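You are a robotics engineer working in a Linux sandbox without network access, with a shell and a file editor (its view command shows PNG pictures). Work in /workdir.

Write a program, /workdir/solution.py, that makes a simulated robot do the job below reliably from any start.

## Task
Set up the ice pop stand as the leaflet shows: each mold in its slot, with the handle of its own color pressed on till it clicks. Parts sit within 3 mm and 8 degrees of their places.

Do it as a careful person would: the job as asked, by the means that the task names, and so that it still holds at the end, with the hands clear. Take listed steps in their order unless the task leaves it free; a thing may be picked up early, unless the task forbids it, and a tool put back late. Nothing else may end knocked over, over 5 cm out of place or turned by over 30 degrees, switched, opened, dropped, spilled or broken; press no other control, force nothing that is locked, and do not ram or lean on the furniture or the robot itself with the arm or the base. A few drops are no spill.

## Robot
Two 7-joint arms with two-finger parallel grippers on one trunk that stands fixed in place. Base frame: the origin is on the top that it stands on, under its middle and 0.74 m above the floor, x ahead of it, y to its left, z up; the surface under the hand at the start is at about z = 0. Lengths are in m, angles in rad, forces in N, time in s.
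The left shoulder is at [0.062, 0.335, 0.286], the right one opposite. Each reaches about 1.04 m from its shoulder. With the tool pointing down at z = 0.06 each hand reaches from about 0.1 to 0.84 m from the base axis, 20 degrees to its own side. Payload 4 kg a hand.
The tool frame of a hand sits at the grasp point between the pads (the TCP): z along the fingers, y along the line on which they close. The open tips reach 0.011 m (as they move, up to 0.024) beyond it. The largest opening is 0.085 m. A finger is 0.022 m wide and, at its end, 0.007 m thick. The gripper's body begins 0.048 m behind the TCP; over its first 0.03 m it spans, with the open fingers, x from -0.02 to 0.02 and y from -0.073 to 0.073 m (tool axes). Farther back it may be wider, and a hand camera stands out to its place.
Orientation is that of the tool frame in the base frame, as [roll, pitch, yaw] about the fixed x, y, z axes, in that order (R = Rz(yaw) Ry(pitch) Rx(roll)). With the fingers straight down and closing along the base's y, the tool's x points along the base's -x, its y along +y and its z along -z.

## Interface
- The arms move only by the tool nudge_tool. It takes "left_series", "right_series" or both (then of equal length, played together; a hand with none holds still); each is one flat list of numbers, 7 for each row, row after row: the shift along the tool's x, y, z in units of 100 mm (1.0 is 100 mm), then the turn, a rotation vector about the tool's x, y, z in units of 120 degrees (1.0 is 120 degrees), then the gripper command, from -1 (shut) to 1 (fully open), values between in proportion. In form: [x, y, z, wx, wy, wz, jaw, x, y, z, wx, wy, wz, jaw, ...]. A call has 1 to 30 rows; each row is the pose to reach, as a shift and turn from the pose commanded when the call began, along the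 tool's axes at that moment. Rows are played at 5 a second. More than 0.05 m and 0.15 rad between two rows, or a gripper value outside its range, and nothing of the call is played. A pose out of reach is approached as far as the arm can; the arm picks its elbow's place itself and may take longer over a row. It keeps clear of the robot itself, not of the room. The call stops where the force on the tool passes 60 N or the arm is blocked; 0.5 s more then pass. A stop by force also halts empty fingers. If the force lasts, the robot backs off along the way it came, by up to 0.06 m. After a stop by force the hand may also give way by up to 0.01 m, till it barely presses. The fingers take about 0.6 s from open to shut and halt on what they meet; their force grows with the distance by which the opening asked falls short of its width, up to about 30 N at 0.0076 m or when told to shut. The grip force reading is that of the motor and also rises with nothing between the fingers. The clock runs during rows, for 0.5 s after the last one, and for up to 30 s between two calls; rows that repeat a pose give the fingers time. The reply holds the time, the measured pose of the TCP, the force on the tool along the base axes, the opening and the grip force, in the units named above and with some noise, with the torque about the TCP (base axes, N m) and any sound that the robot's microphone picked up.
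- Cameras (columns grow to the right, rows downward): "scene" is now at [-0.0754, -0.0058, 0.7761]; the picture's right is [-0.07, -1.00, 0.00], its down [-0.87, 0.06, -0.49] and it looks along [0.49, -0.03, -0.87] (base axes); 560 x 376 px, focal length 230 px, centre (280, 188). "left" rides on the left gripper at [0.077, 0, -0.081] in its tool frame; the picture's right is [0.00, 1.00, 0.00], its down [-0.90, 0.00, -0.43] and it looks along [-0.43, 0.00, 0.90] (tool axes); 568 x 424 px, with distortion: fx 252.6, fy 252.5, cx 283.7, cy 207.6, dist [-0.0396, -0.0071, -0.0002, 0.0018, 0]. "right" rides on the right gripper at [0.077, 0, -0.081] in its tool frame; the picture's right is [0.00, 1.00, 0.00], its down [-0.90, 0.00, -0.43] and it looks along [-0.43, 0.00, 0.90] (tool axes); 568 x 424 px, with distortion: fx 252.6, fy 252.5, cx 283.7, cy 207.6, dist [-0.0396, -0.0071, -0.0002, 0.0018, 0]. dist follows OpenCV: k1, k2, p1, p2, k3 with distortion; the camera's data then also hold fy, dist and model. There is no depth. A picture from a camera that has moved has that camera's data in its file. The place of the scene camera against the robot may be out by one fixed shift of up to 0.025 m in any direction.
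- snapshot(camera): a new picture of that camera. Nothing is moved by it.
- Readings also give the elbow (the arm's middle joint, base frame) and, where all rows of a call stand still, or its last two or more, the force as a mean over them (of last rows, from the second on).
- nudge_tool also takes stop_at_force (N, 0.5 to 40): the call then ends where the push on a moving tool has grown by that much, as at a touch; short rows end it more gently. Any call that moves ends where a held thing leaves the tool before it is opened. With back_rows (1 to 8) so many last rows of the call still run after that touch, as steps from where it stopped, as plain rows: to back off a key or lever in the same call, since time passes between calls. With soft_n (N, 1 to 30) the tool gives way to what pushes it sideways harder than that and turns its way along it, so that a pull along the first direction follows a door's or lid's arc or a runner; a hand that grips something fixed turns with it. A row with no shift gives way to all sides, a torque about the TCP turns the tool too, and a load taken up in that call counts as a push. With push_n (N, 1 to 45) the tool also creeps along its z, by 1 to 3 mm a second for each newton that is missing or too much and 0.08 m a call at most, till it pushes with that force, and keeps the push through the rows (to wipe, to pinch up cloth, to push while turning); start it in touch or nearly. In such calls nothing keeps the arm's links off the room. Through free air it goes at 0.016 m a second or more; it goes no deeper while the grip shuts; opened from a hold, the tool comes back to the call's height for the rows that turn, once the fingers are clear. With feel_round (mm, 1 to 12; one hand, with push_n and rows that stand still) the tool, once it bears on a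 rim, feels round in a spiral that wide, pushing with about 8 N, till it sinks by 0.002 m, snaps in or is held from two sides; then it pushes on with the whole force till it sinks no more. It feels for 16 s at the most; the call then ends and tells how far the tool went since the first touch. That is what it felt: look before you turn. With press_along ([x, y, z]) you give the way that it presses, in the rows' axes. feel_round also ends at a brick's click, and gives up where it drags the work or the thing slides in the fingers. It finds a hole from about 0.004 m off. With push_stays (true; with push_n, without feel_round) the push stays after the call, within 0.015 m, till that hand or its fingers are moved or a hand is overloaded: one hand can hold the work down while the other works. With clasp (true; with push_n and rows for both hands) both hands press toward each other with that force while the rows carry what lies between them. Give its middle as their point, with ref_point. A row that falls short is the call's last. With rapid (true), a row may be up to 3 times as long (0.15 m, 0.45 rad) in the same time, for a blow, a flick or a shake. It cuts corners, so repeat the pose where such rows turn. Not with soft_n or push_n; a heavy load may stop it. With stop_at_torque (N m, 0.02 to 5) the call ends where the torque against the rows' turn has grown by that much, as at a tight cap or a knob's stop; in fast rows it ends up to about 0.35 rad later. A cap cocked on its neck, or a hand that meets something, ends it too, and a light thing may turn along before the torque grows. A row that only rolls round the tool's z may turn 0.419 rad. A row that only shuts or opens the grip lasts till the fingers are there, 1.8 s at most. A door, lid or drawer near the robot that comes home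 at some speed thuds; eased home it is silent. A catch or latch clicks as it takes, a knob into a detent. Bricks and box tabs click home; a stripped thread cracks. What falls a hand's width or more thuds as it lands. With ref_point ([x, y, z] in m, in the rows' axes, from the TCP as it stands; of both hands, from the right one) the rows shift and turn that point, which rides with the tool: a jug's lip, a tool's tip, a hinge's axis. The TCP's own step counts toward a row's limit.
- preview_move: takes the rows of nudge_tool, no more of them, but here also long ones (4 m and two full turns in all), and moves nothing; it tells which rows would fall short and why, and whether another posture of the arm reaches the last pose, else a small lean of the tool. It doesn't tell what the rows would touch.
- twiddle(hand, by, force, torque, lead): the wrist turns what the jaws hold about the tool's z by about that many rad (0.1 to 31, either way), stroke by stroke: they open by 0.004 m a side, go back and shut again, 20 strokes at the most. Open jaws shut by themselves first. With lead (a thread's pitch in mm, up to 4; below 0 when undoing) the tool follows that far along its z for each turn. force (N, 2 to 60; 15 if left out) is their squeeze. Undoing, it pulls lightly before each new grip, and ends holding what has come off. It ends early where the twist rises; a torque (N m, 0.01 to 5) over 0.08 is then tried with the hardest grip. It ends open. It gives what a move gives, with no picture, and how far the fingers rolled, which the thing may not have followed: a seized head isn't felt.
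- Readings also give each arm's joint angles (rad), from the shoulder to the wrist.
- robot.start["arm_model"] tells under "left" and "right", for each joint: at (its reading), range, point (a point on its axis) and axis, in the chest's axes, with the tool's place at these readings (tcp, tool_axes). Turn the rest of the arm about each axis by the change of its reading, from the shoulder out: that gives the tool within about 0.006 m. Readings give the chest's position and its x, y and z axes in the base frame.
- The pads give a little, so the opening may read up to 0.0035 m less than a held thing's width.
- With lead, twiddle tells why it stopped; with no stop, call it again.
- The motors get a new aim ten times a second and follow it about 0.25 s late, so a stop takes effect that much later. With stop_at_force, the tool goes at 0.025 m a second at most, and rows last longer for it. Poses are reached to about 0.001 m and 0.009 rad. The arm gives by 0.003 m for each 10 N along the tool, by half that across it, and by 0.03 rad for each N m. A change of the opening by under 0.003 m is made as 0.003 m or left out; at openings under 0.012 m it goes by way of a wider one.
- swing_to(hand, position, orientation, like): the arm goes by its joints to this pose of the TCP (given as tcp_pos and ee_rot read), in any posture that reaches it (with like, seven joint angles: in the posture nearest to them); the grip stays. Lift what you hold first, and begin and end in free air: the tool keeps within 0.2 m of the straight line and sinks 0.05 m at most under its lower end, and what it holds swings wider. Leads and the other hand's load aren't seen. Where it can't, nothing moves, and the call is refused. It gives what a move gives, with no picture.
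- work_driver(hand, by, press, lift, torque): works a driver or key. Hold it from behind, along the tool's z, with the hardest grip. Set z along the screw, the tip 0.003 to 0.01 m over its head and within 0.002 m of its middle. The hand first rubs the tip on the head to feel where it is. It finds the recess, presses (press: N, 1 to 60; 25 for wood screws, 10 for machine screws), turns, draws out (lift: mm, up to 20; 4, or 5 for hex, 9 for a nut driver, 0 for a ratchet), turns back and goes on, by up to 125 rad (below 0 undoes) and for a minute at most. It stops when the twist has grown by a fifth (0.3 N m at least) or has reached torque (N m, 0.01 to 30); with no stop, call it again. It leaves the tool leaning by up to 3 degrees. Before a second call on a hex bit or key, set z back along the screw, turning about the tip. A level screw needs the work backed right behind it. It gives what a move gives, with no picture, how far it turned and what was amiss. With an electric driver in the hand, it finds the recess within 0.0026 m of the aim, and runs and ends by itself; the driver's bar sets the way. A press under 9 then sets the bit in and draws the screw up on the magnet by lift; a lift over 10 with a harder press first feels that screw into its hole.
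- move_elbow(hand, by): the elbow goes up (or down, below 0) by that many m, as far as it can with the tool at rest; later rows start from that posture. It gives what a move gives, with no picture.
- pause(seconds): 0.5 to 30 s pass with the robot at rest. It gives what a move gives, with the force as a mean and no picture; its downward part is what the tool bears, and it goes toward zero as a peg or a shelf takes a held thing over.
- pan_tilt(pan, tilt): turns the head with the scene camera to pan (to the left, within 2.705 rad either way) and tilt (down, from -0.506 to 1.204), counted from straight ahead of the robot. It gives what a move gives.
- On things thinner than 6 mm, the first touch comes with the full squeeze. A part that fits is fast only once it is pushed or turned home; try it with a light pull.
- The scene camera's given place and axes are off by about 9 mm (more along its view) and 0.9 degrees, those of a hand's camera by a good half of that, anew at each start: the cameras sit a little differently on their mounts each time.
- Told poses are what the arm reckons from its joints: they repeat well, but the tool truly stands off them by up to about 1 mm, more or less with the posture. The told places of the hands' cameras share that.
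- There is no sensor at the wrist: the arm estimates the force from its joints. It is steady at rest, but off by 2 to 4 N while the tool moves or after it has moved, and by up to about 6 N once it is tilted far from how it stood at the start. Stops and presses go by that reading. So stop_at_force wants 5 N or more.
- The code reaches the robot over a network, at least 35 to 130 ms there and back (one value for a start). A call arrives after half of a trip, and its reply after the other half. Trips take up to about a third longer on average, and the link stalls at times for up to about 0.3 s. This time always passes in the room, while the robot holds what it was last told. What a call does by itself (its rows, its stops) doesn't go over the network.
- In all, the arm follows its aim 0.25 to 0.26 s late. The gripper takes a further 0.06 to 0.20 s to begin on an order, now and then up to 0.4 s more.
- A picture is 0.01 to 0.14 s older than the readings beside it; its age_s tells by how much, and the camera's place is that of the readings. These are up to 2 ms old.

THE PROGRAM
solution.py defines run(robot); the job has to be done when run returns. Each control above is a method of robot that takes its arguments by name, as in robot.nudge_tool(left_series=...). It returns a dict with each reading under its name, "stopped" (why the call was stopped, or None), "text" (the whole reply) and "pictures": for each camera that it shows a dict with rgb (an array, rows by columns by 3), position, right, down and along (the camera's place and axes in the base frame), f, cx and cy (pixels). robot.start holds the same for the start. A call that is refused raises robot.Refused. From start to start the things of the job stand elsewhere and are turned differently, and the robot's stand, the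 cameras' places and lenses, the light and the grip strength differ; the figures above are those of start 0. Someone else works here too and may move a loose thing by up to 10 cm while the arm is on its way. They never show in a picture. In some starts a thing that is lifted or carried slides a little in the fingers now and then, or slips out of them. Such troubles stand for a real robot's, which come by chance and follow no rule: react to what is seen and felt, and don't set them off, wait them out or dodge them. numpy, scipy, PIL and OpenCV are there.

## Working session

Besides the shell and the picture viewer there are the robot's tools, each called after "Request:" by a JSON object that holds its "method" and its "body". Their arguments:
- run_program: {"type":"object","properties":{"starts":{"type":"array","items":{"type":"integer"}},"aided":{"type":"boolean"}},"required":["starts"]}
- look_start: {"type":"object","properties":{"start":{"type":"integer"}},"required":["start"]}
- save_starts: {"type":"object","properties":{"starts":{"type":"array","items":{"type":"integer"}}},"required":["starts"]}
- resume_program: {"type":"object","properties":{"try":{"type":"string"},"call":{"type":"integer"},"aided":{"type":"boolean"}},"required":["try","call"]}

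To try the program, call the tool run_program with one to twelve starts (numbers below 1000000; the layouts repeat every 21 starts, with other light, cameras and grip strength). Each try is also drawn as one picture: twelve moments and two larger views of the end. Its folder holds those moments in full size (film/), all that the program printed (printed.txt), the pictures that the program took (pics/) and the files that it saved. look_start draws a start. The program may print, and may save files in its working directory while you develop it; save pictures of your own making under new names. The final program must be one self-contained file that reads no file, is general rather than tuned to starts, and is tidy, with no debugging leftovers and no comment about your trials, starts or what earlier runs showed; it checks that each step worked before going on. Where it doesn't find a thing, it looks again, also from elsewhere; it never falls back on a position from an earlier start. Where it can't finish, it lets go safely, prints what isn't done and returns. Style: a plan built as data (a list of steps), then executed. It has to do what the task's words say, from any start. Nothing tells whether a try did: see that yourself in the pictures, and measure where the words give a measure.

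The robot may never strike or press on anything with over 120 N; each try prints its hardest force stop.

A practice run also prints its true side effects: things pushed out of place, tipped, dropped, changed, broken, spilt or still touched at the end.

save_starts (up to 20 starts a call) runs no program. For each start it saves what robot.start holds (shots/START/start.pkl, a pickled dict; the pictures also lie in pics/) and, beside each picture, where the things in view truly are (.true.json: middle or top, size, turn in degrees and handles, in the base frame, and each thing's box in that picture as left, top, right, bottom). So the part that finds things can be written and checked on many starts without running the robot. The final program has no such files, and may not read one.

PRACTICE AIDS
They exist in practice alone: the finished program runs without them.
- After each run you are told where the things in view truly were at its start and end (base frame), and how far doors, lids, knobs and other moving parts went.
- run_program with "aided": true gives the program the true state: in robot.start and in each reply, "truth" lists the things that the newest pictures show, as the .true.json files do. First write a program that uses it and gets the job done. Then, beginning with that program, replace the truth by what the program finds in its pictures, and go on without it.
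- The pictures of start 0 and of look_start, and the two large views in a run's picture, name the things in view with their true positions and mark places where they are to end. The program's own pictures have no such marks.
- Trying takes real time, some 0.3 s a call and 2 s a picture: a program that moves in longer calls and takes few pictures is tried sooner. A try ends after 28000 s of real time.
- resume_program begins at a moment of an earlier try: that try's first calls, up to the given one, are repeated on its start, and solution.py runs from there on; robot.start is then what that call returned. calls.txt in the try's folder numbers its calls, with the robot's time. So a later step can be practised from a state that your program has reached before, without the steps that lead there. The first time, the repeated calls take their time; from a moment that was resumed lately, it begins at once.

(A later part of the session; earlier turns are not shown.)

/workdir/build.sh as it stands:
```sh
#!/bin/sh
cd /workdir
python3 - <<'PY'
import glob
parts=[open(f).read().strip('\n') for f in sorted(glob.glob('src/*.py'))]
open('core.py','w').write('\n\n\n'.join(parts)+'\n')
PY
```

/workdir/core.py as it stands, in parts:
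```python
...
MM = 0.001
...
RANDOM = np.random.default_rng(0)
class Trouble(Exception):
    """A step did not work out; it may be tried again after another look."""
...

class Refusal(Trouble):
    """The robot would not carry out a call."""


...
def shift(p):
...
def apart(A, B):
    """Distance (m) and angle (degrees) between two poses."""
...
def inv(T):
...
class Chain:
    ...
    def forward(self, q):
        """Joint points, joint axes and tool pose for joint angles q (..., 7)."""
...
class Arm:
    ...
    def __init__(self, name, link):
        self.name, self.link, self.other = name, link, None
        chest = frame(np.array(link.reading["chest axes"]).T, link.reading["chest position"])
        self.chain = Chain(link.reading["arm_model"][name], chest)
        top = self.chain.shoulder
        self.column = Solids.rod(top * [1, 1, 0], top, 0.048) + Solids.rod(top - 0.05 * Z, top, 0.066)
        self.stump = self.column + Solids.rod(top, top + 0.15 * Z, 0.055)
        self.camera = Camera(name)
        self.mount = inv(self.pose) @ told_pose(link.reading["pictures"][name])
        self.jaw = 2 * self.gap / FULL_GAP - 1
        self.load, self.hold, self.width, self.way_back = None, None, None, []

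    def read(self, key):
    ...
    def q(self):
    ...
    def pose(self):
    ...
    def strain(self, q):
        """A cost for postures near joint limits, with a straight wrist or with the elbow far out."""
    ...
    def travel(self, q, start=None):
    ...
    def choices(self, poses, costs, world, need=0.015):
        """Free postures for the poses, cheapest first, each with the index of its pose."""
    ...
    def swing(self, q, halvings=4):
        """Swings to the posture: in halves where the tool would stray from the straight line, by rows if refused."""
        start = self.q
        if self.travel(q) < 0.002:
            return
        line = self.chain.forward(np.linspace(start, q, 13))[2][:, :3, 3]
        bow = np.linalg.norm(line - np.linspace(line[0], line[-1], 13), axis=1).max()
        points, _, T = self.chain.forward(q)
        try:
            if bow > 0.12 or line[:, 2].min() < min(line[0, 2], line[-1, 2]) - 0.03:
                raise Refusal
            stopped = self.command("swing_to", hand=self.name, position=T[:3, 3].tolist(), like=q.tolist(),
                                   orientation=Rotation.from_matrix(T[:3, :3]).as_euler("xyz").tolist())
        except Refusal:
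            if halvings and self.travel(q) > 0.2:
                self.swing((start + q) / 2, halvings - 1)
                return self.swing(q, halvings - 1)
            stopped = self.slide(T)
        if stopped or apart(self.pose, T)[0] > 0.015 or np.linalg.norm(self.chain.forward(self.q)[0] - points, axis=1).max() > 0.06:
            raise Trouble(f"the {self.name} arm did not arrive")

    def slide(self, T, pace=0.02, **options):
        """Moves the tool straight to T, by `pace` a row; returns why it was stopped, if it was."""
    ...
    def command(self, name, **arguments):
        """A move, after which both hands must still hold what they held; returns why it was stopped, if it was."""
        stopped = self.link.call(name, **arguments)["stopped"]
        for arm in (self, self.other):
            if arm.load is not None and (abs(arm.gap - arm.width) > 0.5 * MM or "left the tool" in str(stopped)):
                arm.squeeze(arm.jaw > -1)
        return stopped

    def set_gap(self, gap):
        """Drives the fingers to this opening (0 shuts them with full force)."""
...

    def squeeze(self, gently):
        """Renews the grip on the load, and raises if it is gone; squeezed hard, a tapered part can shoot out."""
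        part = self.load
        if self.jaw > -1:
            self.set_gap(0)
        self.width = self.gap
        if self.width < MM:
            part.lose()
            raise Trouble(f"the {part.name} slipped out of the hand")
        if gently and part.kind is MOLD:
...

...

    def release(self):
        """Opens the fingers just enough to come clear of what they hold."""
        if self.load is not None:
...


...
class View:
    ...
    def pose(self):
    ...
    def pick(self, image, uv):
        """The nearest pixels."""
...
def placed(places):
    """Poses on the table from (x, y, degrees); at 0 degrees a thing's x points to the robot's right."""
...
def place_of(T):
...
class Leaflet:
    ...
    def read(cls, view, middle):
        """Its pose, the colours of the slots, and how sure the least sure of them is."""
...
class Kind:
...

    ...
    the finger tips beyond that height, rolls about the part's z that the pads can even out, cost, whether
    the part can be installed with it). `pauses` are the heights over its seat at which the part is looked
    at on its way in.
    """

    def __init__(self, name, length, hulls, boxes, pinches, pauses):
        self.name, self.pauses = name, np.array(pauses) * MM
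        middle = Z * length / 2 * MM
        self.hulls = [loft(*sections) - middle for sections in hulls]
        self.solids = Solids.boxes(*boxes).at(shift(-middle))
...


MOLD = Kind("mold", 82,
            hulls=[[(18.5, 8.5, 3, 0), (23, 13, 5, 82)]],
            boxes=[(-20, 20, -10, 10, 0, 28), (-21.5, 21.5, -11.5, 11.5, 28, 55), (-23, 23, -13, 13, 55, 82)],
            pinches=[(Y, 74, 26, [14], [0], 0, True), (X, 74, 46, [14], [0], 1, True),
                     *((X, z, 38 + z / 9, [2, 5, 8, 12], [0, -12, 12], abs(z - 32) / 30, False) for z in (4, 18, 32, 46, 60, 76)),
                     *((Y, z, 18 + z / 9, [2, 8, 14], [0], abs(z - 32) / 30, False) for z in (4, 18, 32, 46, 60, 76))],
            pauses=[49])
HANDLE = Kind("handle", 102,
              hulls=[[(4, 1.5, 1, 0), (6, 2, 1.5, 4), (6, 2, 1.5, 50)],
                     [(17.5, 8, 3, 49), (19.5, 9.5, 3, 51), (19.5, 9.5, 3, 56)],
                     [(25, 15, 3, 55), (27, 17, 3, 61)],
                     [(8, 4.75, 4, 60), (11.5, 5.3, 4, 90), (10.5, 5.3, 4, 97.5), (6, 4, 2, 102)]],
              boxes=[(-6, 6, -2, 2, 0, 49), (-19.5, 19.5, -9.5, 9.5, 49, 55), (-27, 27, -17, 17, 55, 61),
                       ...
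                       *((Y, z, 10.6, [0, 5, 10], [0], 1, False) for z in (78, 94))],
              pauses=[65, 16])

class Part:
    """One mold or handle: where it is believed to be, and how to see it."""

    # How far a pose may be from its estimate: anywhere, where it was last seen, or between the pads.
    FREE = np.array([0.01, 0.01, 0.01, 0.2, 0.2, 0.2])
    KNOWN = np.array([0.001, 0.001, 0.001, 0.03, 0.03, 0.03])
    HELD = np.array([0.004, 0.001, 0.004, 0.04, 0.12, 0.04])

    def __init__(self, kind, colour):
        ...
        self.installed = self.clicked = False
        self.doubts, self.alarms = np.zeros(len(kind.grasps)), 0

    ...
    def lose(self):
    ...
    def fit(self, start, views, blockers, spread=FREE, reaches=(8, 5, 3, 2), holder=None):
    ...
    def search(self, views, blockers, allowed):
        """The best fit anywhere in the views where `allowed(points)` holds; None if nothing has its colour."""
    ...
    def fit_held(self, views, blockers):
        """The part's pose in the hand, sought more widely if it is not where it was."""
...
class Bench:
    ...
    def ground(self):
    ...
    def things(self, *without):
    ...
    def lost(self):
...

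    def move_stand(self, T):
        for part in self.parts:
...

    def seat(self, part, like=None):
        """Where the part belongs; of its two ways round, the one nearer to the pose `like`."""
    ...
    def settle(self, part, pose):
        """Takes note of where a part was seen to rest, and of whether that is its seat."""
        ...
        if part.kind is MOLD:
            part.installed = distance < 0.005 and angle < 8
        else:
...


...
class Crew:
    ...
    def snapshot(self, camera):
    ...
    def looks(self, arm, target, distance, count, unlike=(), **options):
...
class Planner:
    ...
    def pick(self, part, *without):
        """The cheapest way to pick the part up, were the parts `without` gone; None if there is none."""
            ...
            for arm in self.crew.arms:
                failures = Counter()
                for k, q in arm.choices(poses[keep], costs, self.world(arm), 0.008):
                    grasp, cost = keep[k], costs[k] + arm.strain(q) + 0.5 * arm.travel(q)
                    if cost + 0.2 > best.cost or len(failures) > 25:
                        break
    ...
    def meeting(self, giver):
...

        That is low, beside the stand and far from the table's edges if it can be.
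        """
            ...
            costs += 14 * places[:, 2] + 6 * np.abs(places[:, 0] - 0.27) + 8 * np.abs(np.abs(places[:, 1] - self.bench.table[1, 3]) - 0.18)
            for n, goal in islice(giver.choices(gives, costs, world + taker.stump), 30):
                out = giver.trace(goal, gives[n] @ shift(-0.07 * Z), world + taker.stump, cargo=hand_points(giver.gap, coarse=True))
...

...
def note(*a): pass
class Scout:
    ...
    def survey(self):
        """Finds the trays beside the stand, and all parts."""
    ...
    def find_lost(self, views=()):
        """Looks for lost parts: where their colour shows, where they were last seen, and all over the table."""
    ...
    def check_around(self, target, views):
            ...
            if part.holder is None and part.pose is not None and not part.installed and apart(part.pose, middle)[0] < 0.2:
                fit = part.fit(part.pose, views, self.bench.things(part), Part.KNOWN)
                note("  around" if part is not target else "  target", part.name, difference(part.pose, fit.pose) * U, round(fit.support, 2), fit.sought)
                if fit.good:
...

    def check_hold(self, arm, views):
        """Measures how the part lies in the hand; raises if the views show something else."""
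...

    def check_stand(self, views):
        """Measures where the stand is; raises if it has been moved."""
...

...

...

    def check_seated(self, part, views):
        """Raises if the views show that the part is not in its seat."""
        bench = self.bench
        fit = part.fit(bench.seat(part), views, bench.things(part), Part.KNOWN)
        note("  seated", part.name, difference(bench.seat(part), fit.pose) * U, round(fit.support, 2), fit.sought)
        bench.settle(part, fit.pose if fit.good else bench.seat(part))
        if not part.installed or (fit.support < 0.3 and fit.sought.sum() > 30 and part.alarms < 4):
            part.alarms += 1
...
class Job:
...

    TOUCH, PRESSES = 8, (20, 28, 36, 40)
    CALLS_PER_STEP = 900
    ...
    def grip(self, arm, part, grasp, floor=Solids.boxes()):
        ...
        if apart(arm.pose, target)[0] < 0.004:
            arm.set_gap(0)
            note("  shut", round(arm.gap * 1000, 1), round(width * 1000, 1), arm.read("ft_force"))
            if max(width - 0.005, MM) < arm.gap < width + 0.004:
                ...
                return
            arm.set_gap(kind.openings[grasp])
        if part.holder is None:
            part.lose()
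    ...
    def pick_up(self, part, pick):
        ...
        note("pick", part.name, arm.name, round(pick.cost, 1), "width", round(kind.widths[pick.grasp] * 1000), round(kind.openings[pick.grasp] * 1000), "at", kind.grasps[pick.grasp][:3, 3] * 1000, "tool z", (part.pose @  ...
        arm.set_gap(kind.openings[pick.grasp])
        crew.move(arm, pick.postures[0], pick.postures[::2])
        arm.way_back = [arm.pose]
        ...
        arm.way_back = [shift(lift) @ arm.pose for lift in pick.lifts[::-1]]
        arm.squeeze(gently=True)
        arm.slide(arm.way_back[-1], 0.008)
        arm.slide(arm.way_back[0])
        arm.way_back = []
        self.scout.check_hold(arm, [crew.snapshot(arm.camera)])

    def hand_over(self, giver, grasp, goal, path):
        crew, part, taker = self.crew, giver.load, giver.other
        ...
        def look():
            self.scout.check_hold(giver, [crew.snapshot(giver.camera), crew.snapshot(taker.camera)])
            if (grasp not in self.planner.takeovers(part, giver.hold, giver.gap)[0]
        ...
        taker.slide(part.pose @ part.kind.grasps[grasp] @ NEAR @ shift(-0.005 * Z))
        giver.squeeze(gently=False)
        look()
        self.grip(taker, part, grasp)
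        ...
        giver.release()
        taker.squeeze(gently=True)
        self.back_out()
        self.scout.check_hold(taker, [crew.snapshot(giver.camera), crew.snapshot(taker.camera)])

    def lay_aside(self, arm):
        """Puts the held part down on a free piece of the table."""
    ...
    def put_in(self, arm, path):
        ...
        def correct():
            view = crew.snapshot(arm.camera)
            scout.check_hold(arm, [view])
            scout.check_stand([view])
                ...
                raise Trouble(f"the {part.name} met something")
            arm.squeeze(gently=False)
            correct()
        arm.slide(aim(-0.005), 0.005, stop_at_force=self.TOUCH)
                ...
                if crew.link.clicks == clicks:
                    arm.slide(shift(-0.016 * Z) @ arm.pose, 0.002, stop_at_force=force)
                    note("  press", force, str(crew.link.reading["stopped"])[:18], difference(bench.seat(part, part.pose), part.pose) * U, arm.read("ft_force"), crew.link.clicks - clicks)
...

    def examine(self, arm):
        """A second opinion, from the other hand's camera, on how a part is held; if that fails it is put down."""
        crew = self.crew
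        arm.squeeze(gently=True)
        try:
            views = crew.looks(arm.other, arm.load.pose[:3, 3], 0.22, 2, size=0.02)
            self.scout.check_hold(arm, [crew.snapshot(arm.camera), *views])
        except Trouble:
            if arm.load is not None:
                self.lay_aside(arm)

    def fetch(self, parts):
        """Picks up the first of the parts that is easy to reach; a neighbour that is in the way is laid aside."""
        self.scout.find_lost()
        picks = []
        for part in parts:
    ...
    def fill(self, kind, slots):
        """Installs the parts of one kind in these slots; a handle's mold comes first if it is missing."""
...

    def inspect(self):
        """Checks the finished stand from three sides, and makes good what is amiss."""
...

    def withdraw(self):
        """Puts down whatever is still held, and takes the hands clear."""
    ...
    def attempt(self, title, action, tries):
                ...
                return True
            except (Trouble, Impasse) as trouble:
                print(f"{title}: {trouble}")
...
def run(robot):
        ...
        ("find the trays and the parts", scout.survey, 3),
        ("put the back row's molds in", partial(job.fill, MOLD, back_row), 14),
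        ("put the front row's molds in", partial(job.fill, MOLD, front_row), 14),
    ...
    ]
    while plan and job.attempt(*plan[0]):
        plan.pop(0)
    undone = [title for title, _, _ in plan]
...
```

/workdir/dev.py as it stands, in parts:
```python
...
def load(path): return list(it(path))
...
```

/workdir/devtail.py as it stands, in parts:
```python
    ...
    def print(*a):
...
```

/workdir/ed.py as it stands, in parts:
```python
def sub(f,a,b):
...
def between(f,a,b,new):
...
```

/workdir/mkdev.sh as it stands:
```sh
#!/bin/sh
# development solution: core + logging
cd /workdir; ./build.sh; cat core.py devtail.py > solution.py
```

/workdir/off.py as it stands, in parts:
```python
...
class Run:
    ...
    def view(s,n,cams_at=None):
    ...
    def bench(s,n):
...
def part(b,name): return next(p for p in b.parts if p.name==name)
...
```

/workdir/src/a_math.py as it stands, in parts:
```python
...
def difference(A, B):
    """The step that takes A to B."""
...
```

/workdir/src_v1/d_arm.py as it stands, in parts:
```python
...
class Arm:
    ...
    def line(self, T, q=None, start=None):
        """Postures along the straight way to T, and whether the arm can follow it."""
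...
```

```bash
cd /workdir && python - <<'E'
import glob,re,numpy as np
np.set_printoptions(precision=1,suppress=True,linewidth=200)
rows={}
for f in glob.glob('runs/015_*/notes.txt')+glob.glob('runs/011_start1*/notes.txt')+glob.glob('runs/011_start4/notes.txt'):
    for l in open(f):
        m=re.search(r'seated (\w+) (\w+) \[(.*?)\] ([\d.]+) \[(.*?)\]',l)
        if m:
            d=np.array(m[3].split(),float); n=np.array(m[5].split(),float)
            rows.setdefault((m[2],len(n)),[]).append((np.linalg.norm(d[:3]),np.linalg.norm(d[3:]),float(m[4]),n.sum(),f[5:16],l.strip()))
for k,v in rows.items():
    a=np.array([x[:4] for x in v]); print(k,len(v),'dist',np.percentile(a[:,0],[50,90,99,100]),'angle',np.percentile(a[:,1],[50,90,99,100]),'support',np.percentile(a[:,2],[0,2,10,50])*100,'n',np.percentile(a[:,3],[0,10,50]))
    for x in v:
        if (x[0]>2 or x[1]>2.4 or x[2]<.4) and not ('green mold' in x[5] and 'start8' in x[4]): print('    ',x[4],x[5])
import pickle
TR=pickle.load(open('truths.pkl','rb'))
t=[(round(float(np.degrees(np.arccos(T[2,2]))),0),round(T[2,3]*1e3),n) for v in TR.values() for n,c,T in v[0]]
from collections import Counter
print(sorted(Counter(t).items(),key=lambda x:(x[0][2],x[0][0])))
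E
```

```text
('mold', 1) 171 dist [0.4 1.  1.5 1.6] angle [0.6 2.  2.6 2.9] support [ 0.  30.4 38.  74. ] n [ 0. 31. 43.]
     015_start12 [283 46]   seated orange mold [0. 0. 0. 0. 0. 0.] 0.0 [0]
     015_start0/ [90 15]   seated orange mold [ 0.2  1.2 -1.  -1.9  0.5 -0.2] 0.34 [57]
     015_start6/ [346 45]   seated red mold [0. 0. 0. 0. 0. 0.] 0.0 [0]
     015_start8/ [281 35]   seated orange mold [ 0.2 -0.5 -0.   0.6  0.3 -0.1] 0.3 [13]
     011_start14 [558 64]   seated orange mold [-1.2 -0.1 -0.   0.2 -2.5  0.1] 0.31 [42]
('handle', 1) 67 dist [0.8 1.2 1.6 1.8] angle [0.9 1.2 1.3 1.3] support [20.  52.6 82.6 85. ] n [53. 63. 66.]
     011_start14 [569 65]   seated orange handle [ 0.6 -0.   0.1  0.   0.3 -0. ] 0.2 [66]
('mold', 3) 60 dist [0.3 0.6 1.2 1.3] angle [0.2 0.8 1.3 1.6] support [ 0.  0.  0. 29.] n [1.  4.9 9.5]
     015_start12 [484 66]   seated orange mold [ 0.2  0.2  0.  -0.2  0.1  0.1] 0.17 [0 5 3]
     015_start12 [484 66]   seated yellow mold [-0.5 -0.1  0.  -0.1  0.7 -0.4] 0.35 [ 0 11  5]
     015_start12 [484 66]   seated green mold [-0.3  0.3 -0.1  0.   0.   0.2] 0.25 [1 3 6]
     015_start12 [484 66]   seated blue mold [-0.1 -0.1 -0.   0.  -0.  -0.1] 0.0 [0 1 6]
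     015_start11 [502 57]   seated red mold [ 0.4 -0.1 -0.  -0.   0.1 -0.2] 0.29 [0 5 6]
     015_start11 [502 57]   seated orange mold [ 0.  -0.1  0.   0.   0.  -0. ] 0.0 [0 5 2]
     015_start11 [502 57]   seated yellow mold [-0.  -0.3 -0.   0.1 -0.   0.1] 0.05 [2 4 3]
     015_start6/ [528 59]   seated red mold [-0.2 -0.4 -0.1  0.   0.  -0.2] 0.36 [6 2 4]
     015_start6/ [528 59]   seated orange mold [0. 0. 0. 0. 0. 0.] 0.0 [0 1 5]
     015_start6/ [528 59]   seated yellow mold [-0.1 -0.1  0.   0.1 -0.2  0.1] 0.05 [0 4 6]
     015_start6/ [528 59]   seated blue mold [-0.5  0.1 -0.  -0.1 -0.   0.4] 0.16 [0 4 5]
     015_start6/ [528 59]   seated purple mold [-0.1 -0.  -0.   0.  -0.1  0.4] 0.36 [0 9 3]
     015_start2/ [468 57]   seated orange mold [ 0.2  0.3  0.  -0.3  0.2  0.1] 0.29 [0 4 0]
     015_start2/ [468 57]   seated yellow mold [ 0.3  0.1  0.  -0.1  0.1  0.2] 0.05 [ 0 10  2]
     015_start2/ [468 57]   seated green mold [-0.2 -0.  -0.   0.   0.1  0.1] 0.2 [0 2 3]
     015_start2/ [468 57]   seated blue mold [ 0.2  0.1  0.  -0.  -0.   0.1] 0.09 [0 1 0]
     015_start2/ [468 57]   seated purple mold [ 0.1  0.4 -0.  -0.3  0.3 -0.5] 0.38 [0 4 2]
     015_start9/ [471 55]   seated orange mold [0. 0. 0. 0. 0. 0.] 0.0 [0 2 5]
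     015_start9/ [471 55]   seated yellow mold [0. 0. 0. 0. 0. 0.] 0.0 [0 0 9]
     015_start9/ [471 55]   seated green mold [-0.1  0.1 -0.  -0.1  0.  -0. ] 0.16 [3 6 0]
     015_start9/ [471 55]   seated blue mold [0. 0. 0. 0. 0. 0.] 0.0 [0 4 0]
     015_start9/ [471 55]   seated purple mold [-0.1  0.4 -0.  -0.3  0.   0. ] 0.35 [0 6 4]
     015_start10 [468 48]   seated orange mold [0. 0. 0. 0. 0. 0.] 0.0 [0 4 3]
     015_start10 [468 48]   seated blue mold [ 0.2 -0.1  0.  -0.2  0.2 -0.2] 0.32 [0 1 8]
     015_start3/ [486 56]   seated orange mold [0. 0. 0. 0. 0. 0.] 0.0 [0 1 0]
     015_start3/ [486 56]   seated yellow mold [ 0.1  0.   0.  -0.  -0.   0. ] 0.0 [0 6 2]
     015_start3/ [486 56]   seated blue mold [-0.1  0.2  0.  -0.2 -0.1 -0.1] 0.07 [0 5 0]
     015_start3/ [486 56]   seated purple mold [ 0.2 -0.1 -0.  -0.1 -0.1  0.1] 0.29 [ 0 11  0]
     011_start1/ [444 30]   seated red mold [-0.  -0.   0.   0.1 -0.1  0. ] 0.23 [0 0 3]
     011_start1/ [444 30]   seated orange mold [-0.1 -0.2  0.   0.1 -0.   0. ] 0.05 [0 7 5]
     011_start1/ [444 30]   seated yellow mold [ 0.  0.  0. -0. -0.  0.] 0.06 [0 4 2]
     011_start1/ [444 30]   seated green mold [-0.3 -0.3  0.   0.4 -0.3  0. ] 0.39 [2 0 6]
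     011_start1/ [444 30]   seated blue mold [ 0.  -0.1 -0.   0.1  0.  -0. ] 0.14 [0 3 8]
     011_start1/ [444 30]   seated purple mold [-0.3  0.4  0.  -0.3 -0.3 -0.1] 0.29 [0 0 4]
     011_start14 [771 79]   seated orange mold [0. 0. 0. 0. 0. 0.] 0.0 [0 5 3]
     011_start14 [771 79]   seated yellow mold [ 0.8  0.7  0.1 -0.5  0.6  0.5] 0.34 [ 1  8 10]
     011_start14 [771 79]   seated blue mold [ 0.4  0.4  0.  -0.5  0.6  0.2] 0.32 [0 0 9]
     011_start4/ [461 28]   seated orange mold [ 0.2  0.3  0.  -0.3  0.2  0.1] 0.11 [0 3 5]
     011_start4/ [461 28]   seated yellow mold [ 0.2  0.1  0.  -0.1  0.2  0.1] 0.05 [0 0 9]
     011_start4/ [461 28]   seated green mold [-0.2  0.  -0.1 -0.1 -0.2  0.1] 0.1 [2 5 3]
     011_start4/ [461 28]   seated blue mold [-0.1 -0.  -0.  -0.  -0.  -0.1] 0.06 [0 6 1]
     011_start4/ [461 28]   seated purple mold [ 0.7 -0.  -0.   0.1  0.6 -0.5] 0.36 [0 6 6]
('handle', 3) 60 dist [0.9 1.4 1.8 1.8] angle [0.5 0.9 1.6 1.8] support [36.  69.2 79.7 93. ] n [125.  149.7 171.5]
     011_start14 [771 79]   seated orange handle [ 1.2 -0.2  0.   0.1 -0.2  0.1] 0.36 [78 54 53]Traceback (most recent call last):
  File "<stdin>", line 16, in <module>
ValueError: too many values to unpack (expected 3)
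```

```bash
cd /workdir && python - <<'E'
import glob,json
from collections import Counter
c=Counter()
for k in range(21):
    seen=[]
    for f in glob.glob(f'shots/{k}/pics/*.true.json')+glob.glob(f'shots/{k+21}/pics/*.true.json'):
        for t in json.load(open(f))['things']:
            if t['name'][8:] in('mold','handle') and not any(max(abs(a-b) for a,b in zip(t['centre'],s))<.005 for s in seen):
                seen.append(t['centre']); c[(t['name'][8:],t.get('tilt'),round(t['centre'][2]*1000))]+=1
print(sorted(c.items()))
E
cat > t29.py <<'E'
from off import *
R=Run('015_start8'); ns=[n for n in R.states if 480<=n<=490]; print([(n,R.states[n]['camera']) for n in ns])
b=R.bench(ns[0]); D=np.radians(1)
for name in ('green mold','blue mold','red mold'):
  p=part(b,name)
  for sp in (Part.KNOWN,Part.KNOWN*2,Part.KNOWN*3,Part.FREE):
    f=p.fit(b.seat(p),[R.view(n) for n in ns[:3]],b.things(p),sp); print(name,difference(b.seat(p),f.pose)*U,round(f.support,2),f.sought)
E
python t29.py
```

```text
[(('handle', 0, 55), 14), (('handle', 69, 26), 1), (('handle', 75, 14), 10), (('handle', 75, 18), 1), (('handle', 88, 27), 1), (('handle', 90, 17), 3), (('handle', 92, 21), 2), (('handle', 93, 22), 2), (('handle', 94, 22), 1), (('handle', 95, 22), 1), (('handle', 96, 22), 4), (('handle', 97, 22), 5), (('handle', 99, 22), 1), (('handle', 100, 22), 1), (('handle', 100, 23), 1), (('handle', 101, 28), 1), (('handle', 102, 23), 3), (('handle', 103, 23), 2), (('handle', 106, 23), 1), (('handle', 107, 19), 1), (('handle', 108, 19), 34), (('handle', 108, 23), 28), (('handle', 109, 23), 1), (('handle', 113, 24), 4), (('handle', 113, 29), 1), (('mold', 0, 41), 46), (('mold', 0, 45), 77)]
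[(483, 'right'), (486, 'right'), (487, 'left'), (490, 'left')]
green mold [ 2.   0.9  0.9 -1.2  4.3  0.8] 0.44 [46 42 31]
green mold [2.5 0.1 4.3 0.1 7.5 0.3] 0.77 [46 42 24]
green mold [2.8 0.2 4.5 0.1 7.3 0.6] 0.79 [46 43 25]
green mold [2.7 0.1 4.6 0.1 7.5 0.6] 0.77 [46 43 25]
blue mold [-0.2  0.3  0.  -0.3 -0.  -0.1] 0.12 [ 6 10  0]
blue mold [-0.8  0.2 -0.  -0.5 -0.  -0.4] 0.08 [ 6 10  0]
blue mold [ 0.3  0.4  0.  -0.3 -0.   0.3] 0.12 [ 6 10  0]
blue mold [-0.   0.8  0.1  1.  -2.9  0.1] 0.07 [ 6 11  0]
red mold [ 0.2 -0.3 -0.1  0.   0.2 -0.1] 0.35 [4 6 0]
red mold [ 0.2 -1.  -0.2 -0.5  0.1 -0.7] 0.4 [4 6 0]
red mold [ 0.3 -1.6 -0.2 -1.8  0.1 -1. ] 0.5 [5 7 0]
red mold [ 0.3 -2.1 -0.3 -4.3  0.6 -0.9] 0.45 [5 7 0]
```

```bash
cd /workdir && rm -rf src_v3 && cp -r src src_v3 && cat ed.py && cat > e1.py <<'E'
from ed import *
sub('a_math','''class Refusal(Trouble):''','''class Slip(Exception):
    """A part has left the hand; the step must begin anew."""


class Refusal(Trouble):''')
sub('d_arm','''        self.load, self.hold, self.width, self.way_back = None, None, None, []
''','''        self.load = self.hold = self.measured_hold = self.width = None
        self.reviews, self.way_back = 0, []
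''')
between('d_arm','''        points, _, T = self.chain.forward(q)
        try:''','''        if stopped or apart(self.pose, T)[0] > 0.015''','''        points, _, T = self.chain.forward(q)
        swung = False
        if bow < 0.12 and line[:, 2].min() > min(line[0, 2], line[-1, 2]) - 0.03:
            with suppress(Refusal):
                stopped = self.command("swing_to", hand=self.name, position=T[:3, 3].tolist(), like=q.tolist(),
                                       orientation=Rotation.from_matrix(T[:3, :3]).as_euler("xyz").tolist())
                swung = True
        if not swung:
            if halvings and self.travel(q) > 0.2:
                self.swing((start + q) / 2, halvings - 1)
                return self.swing(q, halvings - 1)
            stopped = self.slide(T)
''')
sub('d_arm','arm.squeeze(arm.jaw > -1)','arm.squeeze()')
between('d_arm','''    def squeeze(self, gently):''','''    def release(self):''','''    def squeeze(self):
        """Shuts the fingers fully on the load, and raises if it is gone."""
        part = self.load
        if self.jaw > -1:
            self.set_gap(0)
        self.width = self.gap
        if self.width < MM:
            part.lose()
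            raise Slip(f"the {part.name} slipped out of the hand")

    def take(self, part, hold):
        if part.holder is not None:
            part.holder.load = None
        self.load, self.hold, self.measured_hold, self.width, self.reviews = part, hold, hold, self.gap, 0
        part.holder, part.installed = self, False

''')
sub('h_kinds','''`pauses` are the heights over its seat at which the part is looked
    at on its way in.''','''`bite` is how far under the part's width the fingers are driven: with
    the full squeeze, a tapered part that slips is shot far away. `pauses` are the heights over its seat at
    which the part is looked at on its way in.''')
sub('h_kinds','''pinches, pauses):
        self.name, self.pauses = name, np.array(pauses) * MM''','''pinches, bite, pauses):
        self.name, self.bite, self.pauses = name, bite * MM, np.array(pauses) * MM''')
sub('h_kinds','pauses=[49])','bite=4, pauses=[49])')
sub('h_kinds','pauses=[65, 16])','bite=85, pauses=[65, 16])')
sub('i_parts','''    # How far a pose may be from its estimate: anywhere, where it was last seen, or between the pads.''',
'''    # How far a pose may be from its estimate: anywhere, where it was last seen, standing upright there,
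    # anywhere between the pads, or unmoved between them.''')
sub('i_parts','''    HELD = np.array([0.004, 0.001, 0.004, 0.04, 0.12, 0.04])
''','''    UPRIGHT = np.array([0.002, 0.002, 0.0002, 0.001, 0.001, 0.03])
    HELD = np.array([0.004, 0.001, 0.004, 0.04, 0.12, 0.04])
    FAST = np.array([0.0005, 0.0005, 0.0005, 0.009, 0.005, 0.009])
''')
sub('i_parts','''self.doubts, self.alarms = np.zeros(len(kind.grasps)), 0''','''self.doubts, self.picks, self.alarms = np.zeros(len(kind.grasps)), Counter(), 0''')
sub('h_kinds','''        middle = Z * length / 2 * MM
''','''        middle = self.middle = Z * length / 2 * MM
''')
sub('j_bench','''    def move_stand(self, T):''','''    def expected(self, part):
        """The pose in which to look for a loose part, and its spread: what nearly stands upright does so exactly."""
        upright = placed(place_of(part.pose)) @ shift(part.kind.middle)
        upright[2, 3] += 0.01 - self.ground().distance(upright[None, :3, 3] * [1, 1, 0] + 0.01 * Z)[0]
        distance, angle = apart(part.pose, upright)
        return (upright, Part.UPRIGHT) if distance < 0.004 and angle < 6 else (part.pose, Part.KNOWN)

    def move_stand(self, T):''')
sub('j_bench','distance < 0.005 and angle < 8','distance < 0.0028 and angle < 5')
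sub('l_planner','''                    grasp, cost = keep[k], costs[k] + arm.strain(q) + 0.5 * arm.travel(q)
''','''                    grasp, cost = keep[k], costs[k] + handicap + arm.strain(q) + 0.5 * arm.travel(q)
''')
sub('l_planner','''                failures = Counter()
''','''                failures = Counter()
                across = max(-np.sign(arm.chain.shoulder[1]) * part.pose[1, 3] - 0.2, 0)
                handicap = 15 * across + min(1.5 * (part.picks[arm] - min(part.picks[a] for a in self.crew.arms)), 15)
''')
sub('l_planner','''        That is low, beside the stand and far from the table's edges if it can be.''','''        That is low, beside the stand and far from the table's edges if it can be, and a mold is held upright.''')
sub('l_planner','''            for n, goal in islice(giver.choices(gives''','''            costs += 4 * (kind is MOLD) * (1 - (gives @ giver.hold)[:, 2, 2])
            for n, goal in islice(giver.choices(gives''')

sub('m_job','''                fit = part.fit(part.pose, views, self.bench.things(part), Part.KNOWN)
''','''                start, spread = self.bench.expected(part)
                fit = part.fit(start, views, self.bench.things(part), spread)
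''')
between('m_job','''    def check_hold(self, arm, views):''','''    def check_stand(self, views):''','''    def check_hold(self, arm, view):
        """Refines how the part lies in the hand; raises if it has shifted, which the hand's own camera cannot gauge."""
        part = arm.load
        fit = part.fit(arm.measured_hold, [view], self.bench.things(part), Part.FAST, holder=arm)
        note("  hold", part.name, difference(arm.measured_hold, fit.pose) * U, fit.hits, fit.sought, round(arm.gap * 1000, 1))
        if fit.good:
            arm.hold = fit.pose
        if fit.hits[0] < (0.65 - 0.15 * arm.reviews) * fit.sought[0] - 4:
            raise Trouble(f"the {part.name} may have slid in the fingers")

    def measure_hold(self, arm, views):
        """Measures how the part lies in the hand from both hands' cameras; raises if they show something else."""
        part = arm.load
        fit = part.fit_held(views, self.bench.things(part))
        note("  measured", part.name, difference(arm.hold, fit.pose) * U, round(fit.support, 2), fit.sought, round(arm.gap * 1000, 1))
        if fit.support > 0.45:
            arm.hold = arm.measured_hold = fit.pose
        elif fit.sought.sum() > 30 and (fit.support < 0.25 or apart(arm.hold, fit.pose)[0] > 0.003):
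            raise Trouble(f"the {part.name} cannot be made out in the hand")

''')
sub('m_job','''        fit = part.fit(bench.seat(part), views, bench.things(part), Part.KNOWN)
''','''        fit = part.fit(bench.seat(part), views, bench.things(part), Part.KNOWN * min(len(views), 2))
''')
sub('m_job','''        bench.settle(part, fit.pose if fit.good else bench.seat(part))
''','''        bench.settle(part, fit.pose if fit.good and fit.hits.sum() > 25 else bench.seat(part))
''')
sub('m_job','TOUCH, PRESSES = 8, (20, 28, 36, 40)','TOUCH, PRESSES = 8, (22, 30, 38)')
between('m_job','''            arm.set_gap(0)
            note("  shut"''','''            arm.set_gap(kind.openings[grasp])
        if part.holder''','''            for aim in sorted({max(width - kind.bite, 0), 0}, reverse=True):
                arm.set_gap(aim)
                note("  shut", round(arm.gap * 1000, 1), round(width * 1000, 1), arm.read("grasp_force"), arm.read("ft_force"))
                if max(aim + 2 * MM * (aim > 0), width - 0.005, MM) < arm.gap < width + 0.004:
                    arm.take(part, inv(arm.pose) @ hold)
                    arm.way_back = []
                    return
''')
sub('m_job','''        arm.set_gap(kind.openings[pick.grasp])
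''','''        part.picks[arm] += 1
        arm.set_gap(kind.openings[pick.grasp])
''')
sub('m_job','''        arm.squeeze(gently=True)
        arm.slide(arm.way_back[-1], 0.008)''','''        arm.slide(arm.way_back[-1], 0.008)''')
sub('m_job','''        self.scout.check_hold(arm, [crew.snapshot(arm.camera)])

    def hand_over''','''        self.scout.check_hold(arm, crew.snapshot(arm.camera))

    def hand_over''')
sub('m_job','self.scout.check_hold(giver, [crew','self.scout.measure_hold(giver, [crew')
sub('m_job','''        giver.squeeze(gently=False)
''','')
sub('m_job','''        taker.squeeze(gently=True)
''','')
sub('m_job','self.scout.check_hold(taker, [crew','self.scout.measure_hold(taker, [crew')
sub('m_job','scout.check_hold(arm, [view])','scout.check_hold(arm, view)')
sub('m_job','''            arm.squeeze(gently=False)
''','')
sub('m_job','arm.slide(shift(-0.016 * Z) @ arm.pose, 0.002, stop_at_force=force)','arm.slide(shift(-0.03 * Z) @ arm.pose, 0.002, stop_at_force=force)')
between('m_job','''    def examine(self, arm):''','''    def fetch(self, parts):''','''    def examine(self, arm):
        """A second opinion, from the other hand's camera, on how a part is held; if that fails it is put down."""
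        crew, part = self.crew, arm.load
        arm.reviews += 1
        try:
            views = [*crew.looks(arm.other, part.pose[:3, 3], 0.22, 2, size=0.02), crew.snapshot(arm.camera)]
            self.scout.measure_hold(arm, views[::-1])
        except Trouble:
            return self.lay_aside(arm)
        if arm.reviews > 4:
            self.lay_aside(arm)
        if part.kind is HANDLE and part.twin.installed:
            self.scout.check_seated(part.twin, views)

''')
sub('m_job','''        self.scout.find_lost()
        picks = []''','''        if len(self.bench.lost()) > 2:
            self.scout.survey()
        self.scout.find_lost()
        picks = []''')
between('m_job','''    def inspect(self):''','''    def withdraw(self):''','''    def inspect(self, kind):
        """Checks from three sides that all parts of one kind are seated, having made good what was found amiss."""
        self.fill(kind, range(6))
        middle = self.bench.stand[:3, 3] + 0.08 * Z
        views = self.crew.looks(self.crew.arms[RANDOM.integers(2)], middle, 0.25, 3, size=0.08)
        self.scout.check_stand(views)
        for part in self.bench.parts:
            if part.kind is kind:
                self.scout.check_seated(part, views)

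''')
sub('m_job','except (Trouble, Impasse) as trouble','except (Trouble, Slip, Impasse) as trouble')
between('m_job','''        ("put the back row's molds in"''','''    ]
    while plan''','''        ("put the back row's molds in", partial(job.fill, MOLD, back_row), 24),
        ("put the front row's molds in", partial(job.fill, MOLD, front_row), 24),
        ("check the molds", partial(job.inspect, MOLD), 12),
        ("press the back row's handles on", partial(job.fill, HANDLE, back_row), 24),
        ("press the front row's handles on", partial(job.fill, HANDLE, front_row), 24),
        ("check the handles", partial(job.inspect, HANDLE), 12),
''')
E
python e1.py && ./mkdev.sh && python -c "import core" && grep -n 'gently\|check_hold\|measure_hold' core.py
```

```text
def sub(f,a,b):
    f='/workdir/src/'+f; s=open(f).read(); assert s.count(a)==1,(f,a,s.count(a)); open(f,'w').write(s.replace(a,b))
def between(f,a,b,new):
    f='/workdir/src/'+f; s=open(f).read(); assert s.count(a)==1,(f,a,s.count(a)); i=s.index(a); j=s.index(b,i) if b else len(s); open(f,'w').write(s[:i]+new+s[j:])Traceback (most recent call last):
  File "/workdir/e1.py", line 2, in <module>
    sub('a_math','''class Refusal(Trouble):''','''class Slip(Exception):
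    ~~~^^^^^^^^^^^^^^^^^^^^^^^^^^^^^^^^^^^^^^^^^^^^^^^^^^^^^^^^^^^^^^^^^
        """A part has left the hand; the step must begin anew."""
        ^^^^^^^^^^^^^^^^^^^^^^^^^^^^^^^^^^^^^^^^^^^^^^^^^^^^^^^^^
    
    
    
    
    class Refusal(Trouble):''')
    ^^^^^^^^^^^^^^^^^^^^^^^^^^^
  File "/workdir/ed.py", line 2, in sub
    f='/workdir/src/'+f; s=open(f).read(); assert s.count(a)==1,(f,a,s.count(a)); open(f,'w').write(s.replace(a,b))
                           ~~~~^^^
FileNotFoundError: [Errno 2] No such file or directory: '/workdir/src/a_math'
```

```bash
cd /workdir && sed -i "s|f='/workdir/src/'+f;|f='/workdir/src/'+f.removesuffix('.py')+'.py';|" ed.py && python e1.py && ./mkdev.sh && python -c "import core" && grep -n 'gently\|check_hold\|measure_hold' core.py; cat t9.py | head -40
```

```text
1593:    def check_hold(self, arm, view):
1603:    def measure_hold(self, arm, views):
1705:        self.scout.check_hold(arm, crew.snapshot(arm.camera))
1712:            self.scout.measure_hold(giver, [crew.snapshot(giver.camera), crew.snapshot(taker.camera)])
1728:        self.scout.measure_hold(taker, [crew.snapshot(giver.camera), crew.snapshot(taker.camera)])
1757:            scout.check_hold(arm, view)
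1798:            self.scout.measure_hold(arm, views[::-1])
# offline planner check on all layouts from the true poses
from t10 import *
import time
for k in [int(a) for a in sys.argv[1:]]:
    job=setup(k); b=job.bench; out=[]; t0=time.process_time()
    for kind,row in((MOLD,BACK),(MOLD,FRONT),(HANDLE,BACK),(HANDLE,FRONT)):
        for slot in row:
            p=next(p for p in b.parts if p.kind is kind and p.slot==slot)
            if p.pose is not None:
                for a in job.crew.arms: job.crew.link.reading[a.name+'_finger_gap']=0.025
                o=job.planner.pick(p)
                if not o: out.append(p.colour[0]+':NONE')
                else:
                    c,arm,g=o[:3]; txt=f"{p.colour[0]}:{arm.name[0]}{c:.0f}w{kind.widths[g]*1000:.0f}t{np.degrees(np.arccos(min(1,-(p.pose@kind.grasps[g])[2,2]))):.0f}"
                    arm.take(p,kind.holds[g]); job.crew.link.reading[arm.name+'_finger_gap']=kind.widths[g]
                    if not kind.final[g]:
                        m=job.planner.meeting(arm); txt+='NOMEET' if m is None else f'H{kind.costs[m[0]]:.1f}'
                    if job.planner.resting_place(arm) is None: txt+='NOREST'
                    arm.load=None; p.holder=None; out.append(txt)
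            p.place=b.seat(p); p.installed=True
    print(k,*out,round(time.process_time()-t0),flush=True)
```

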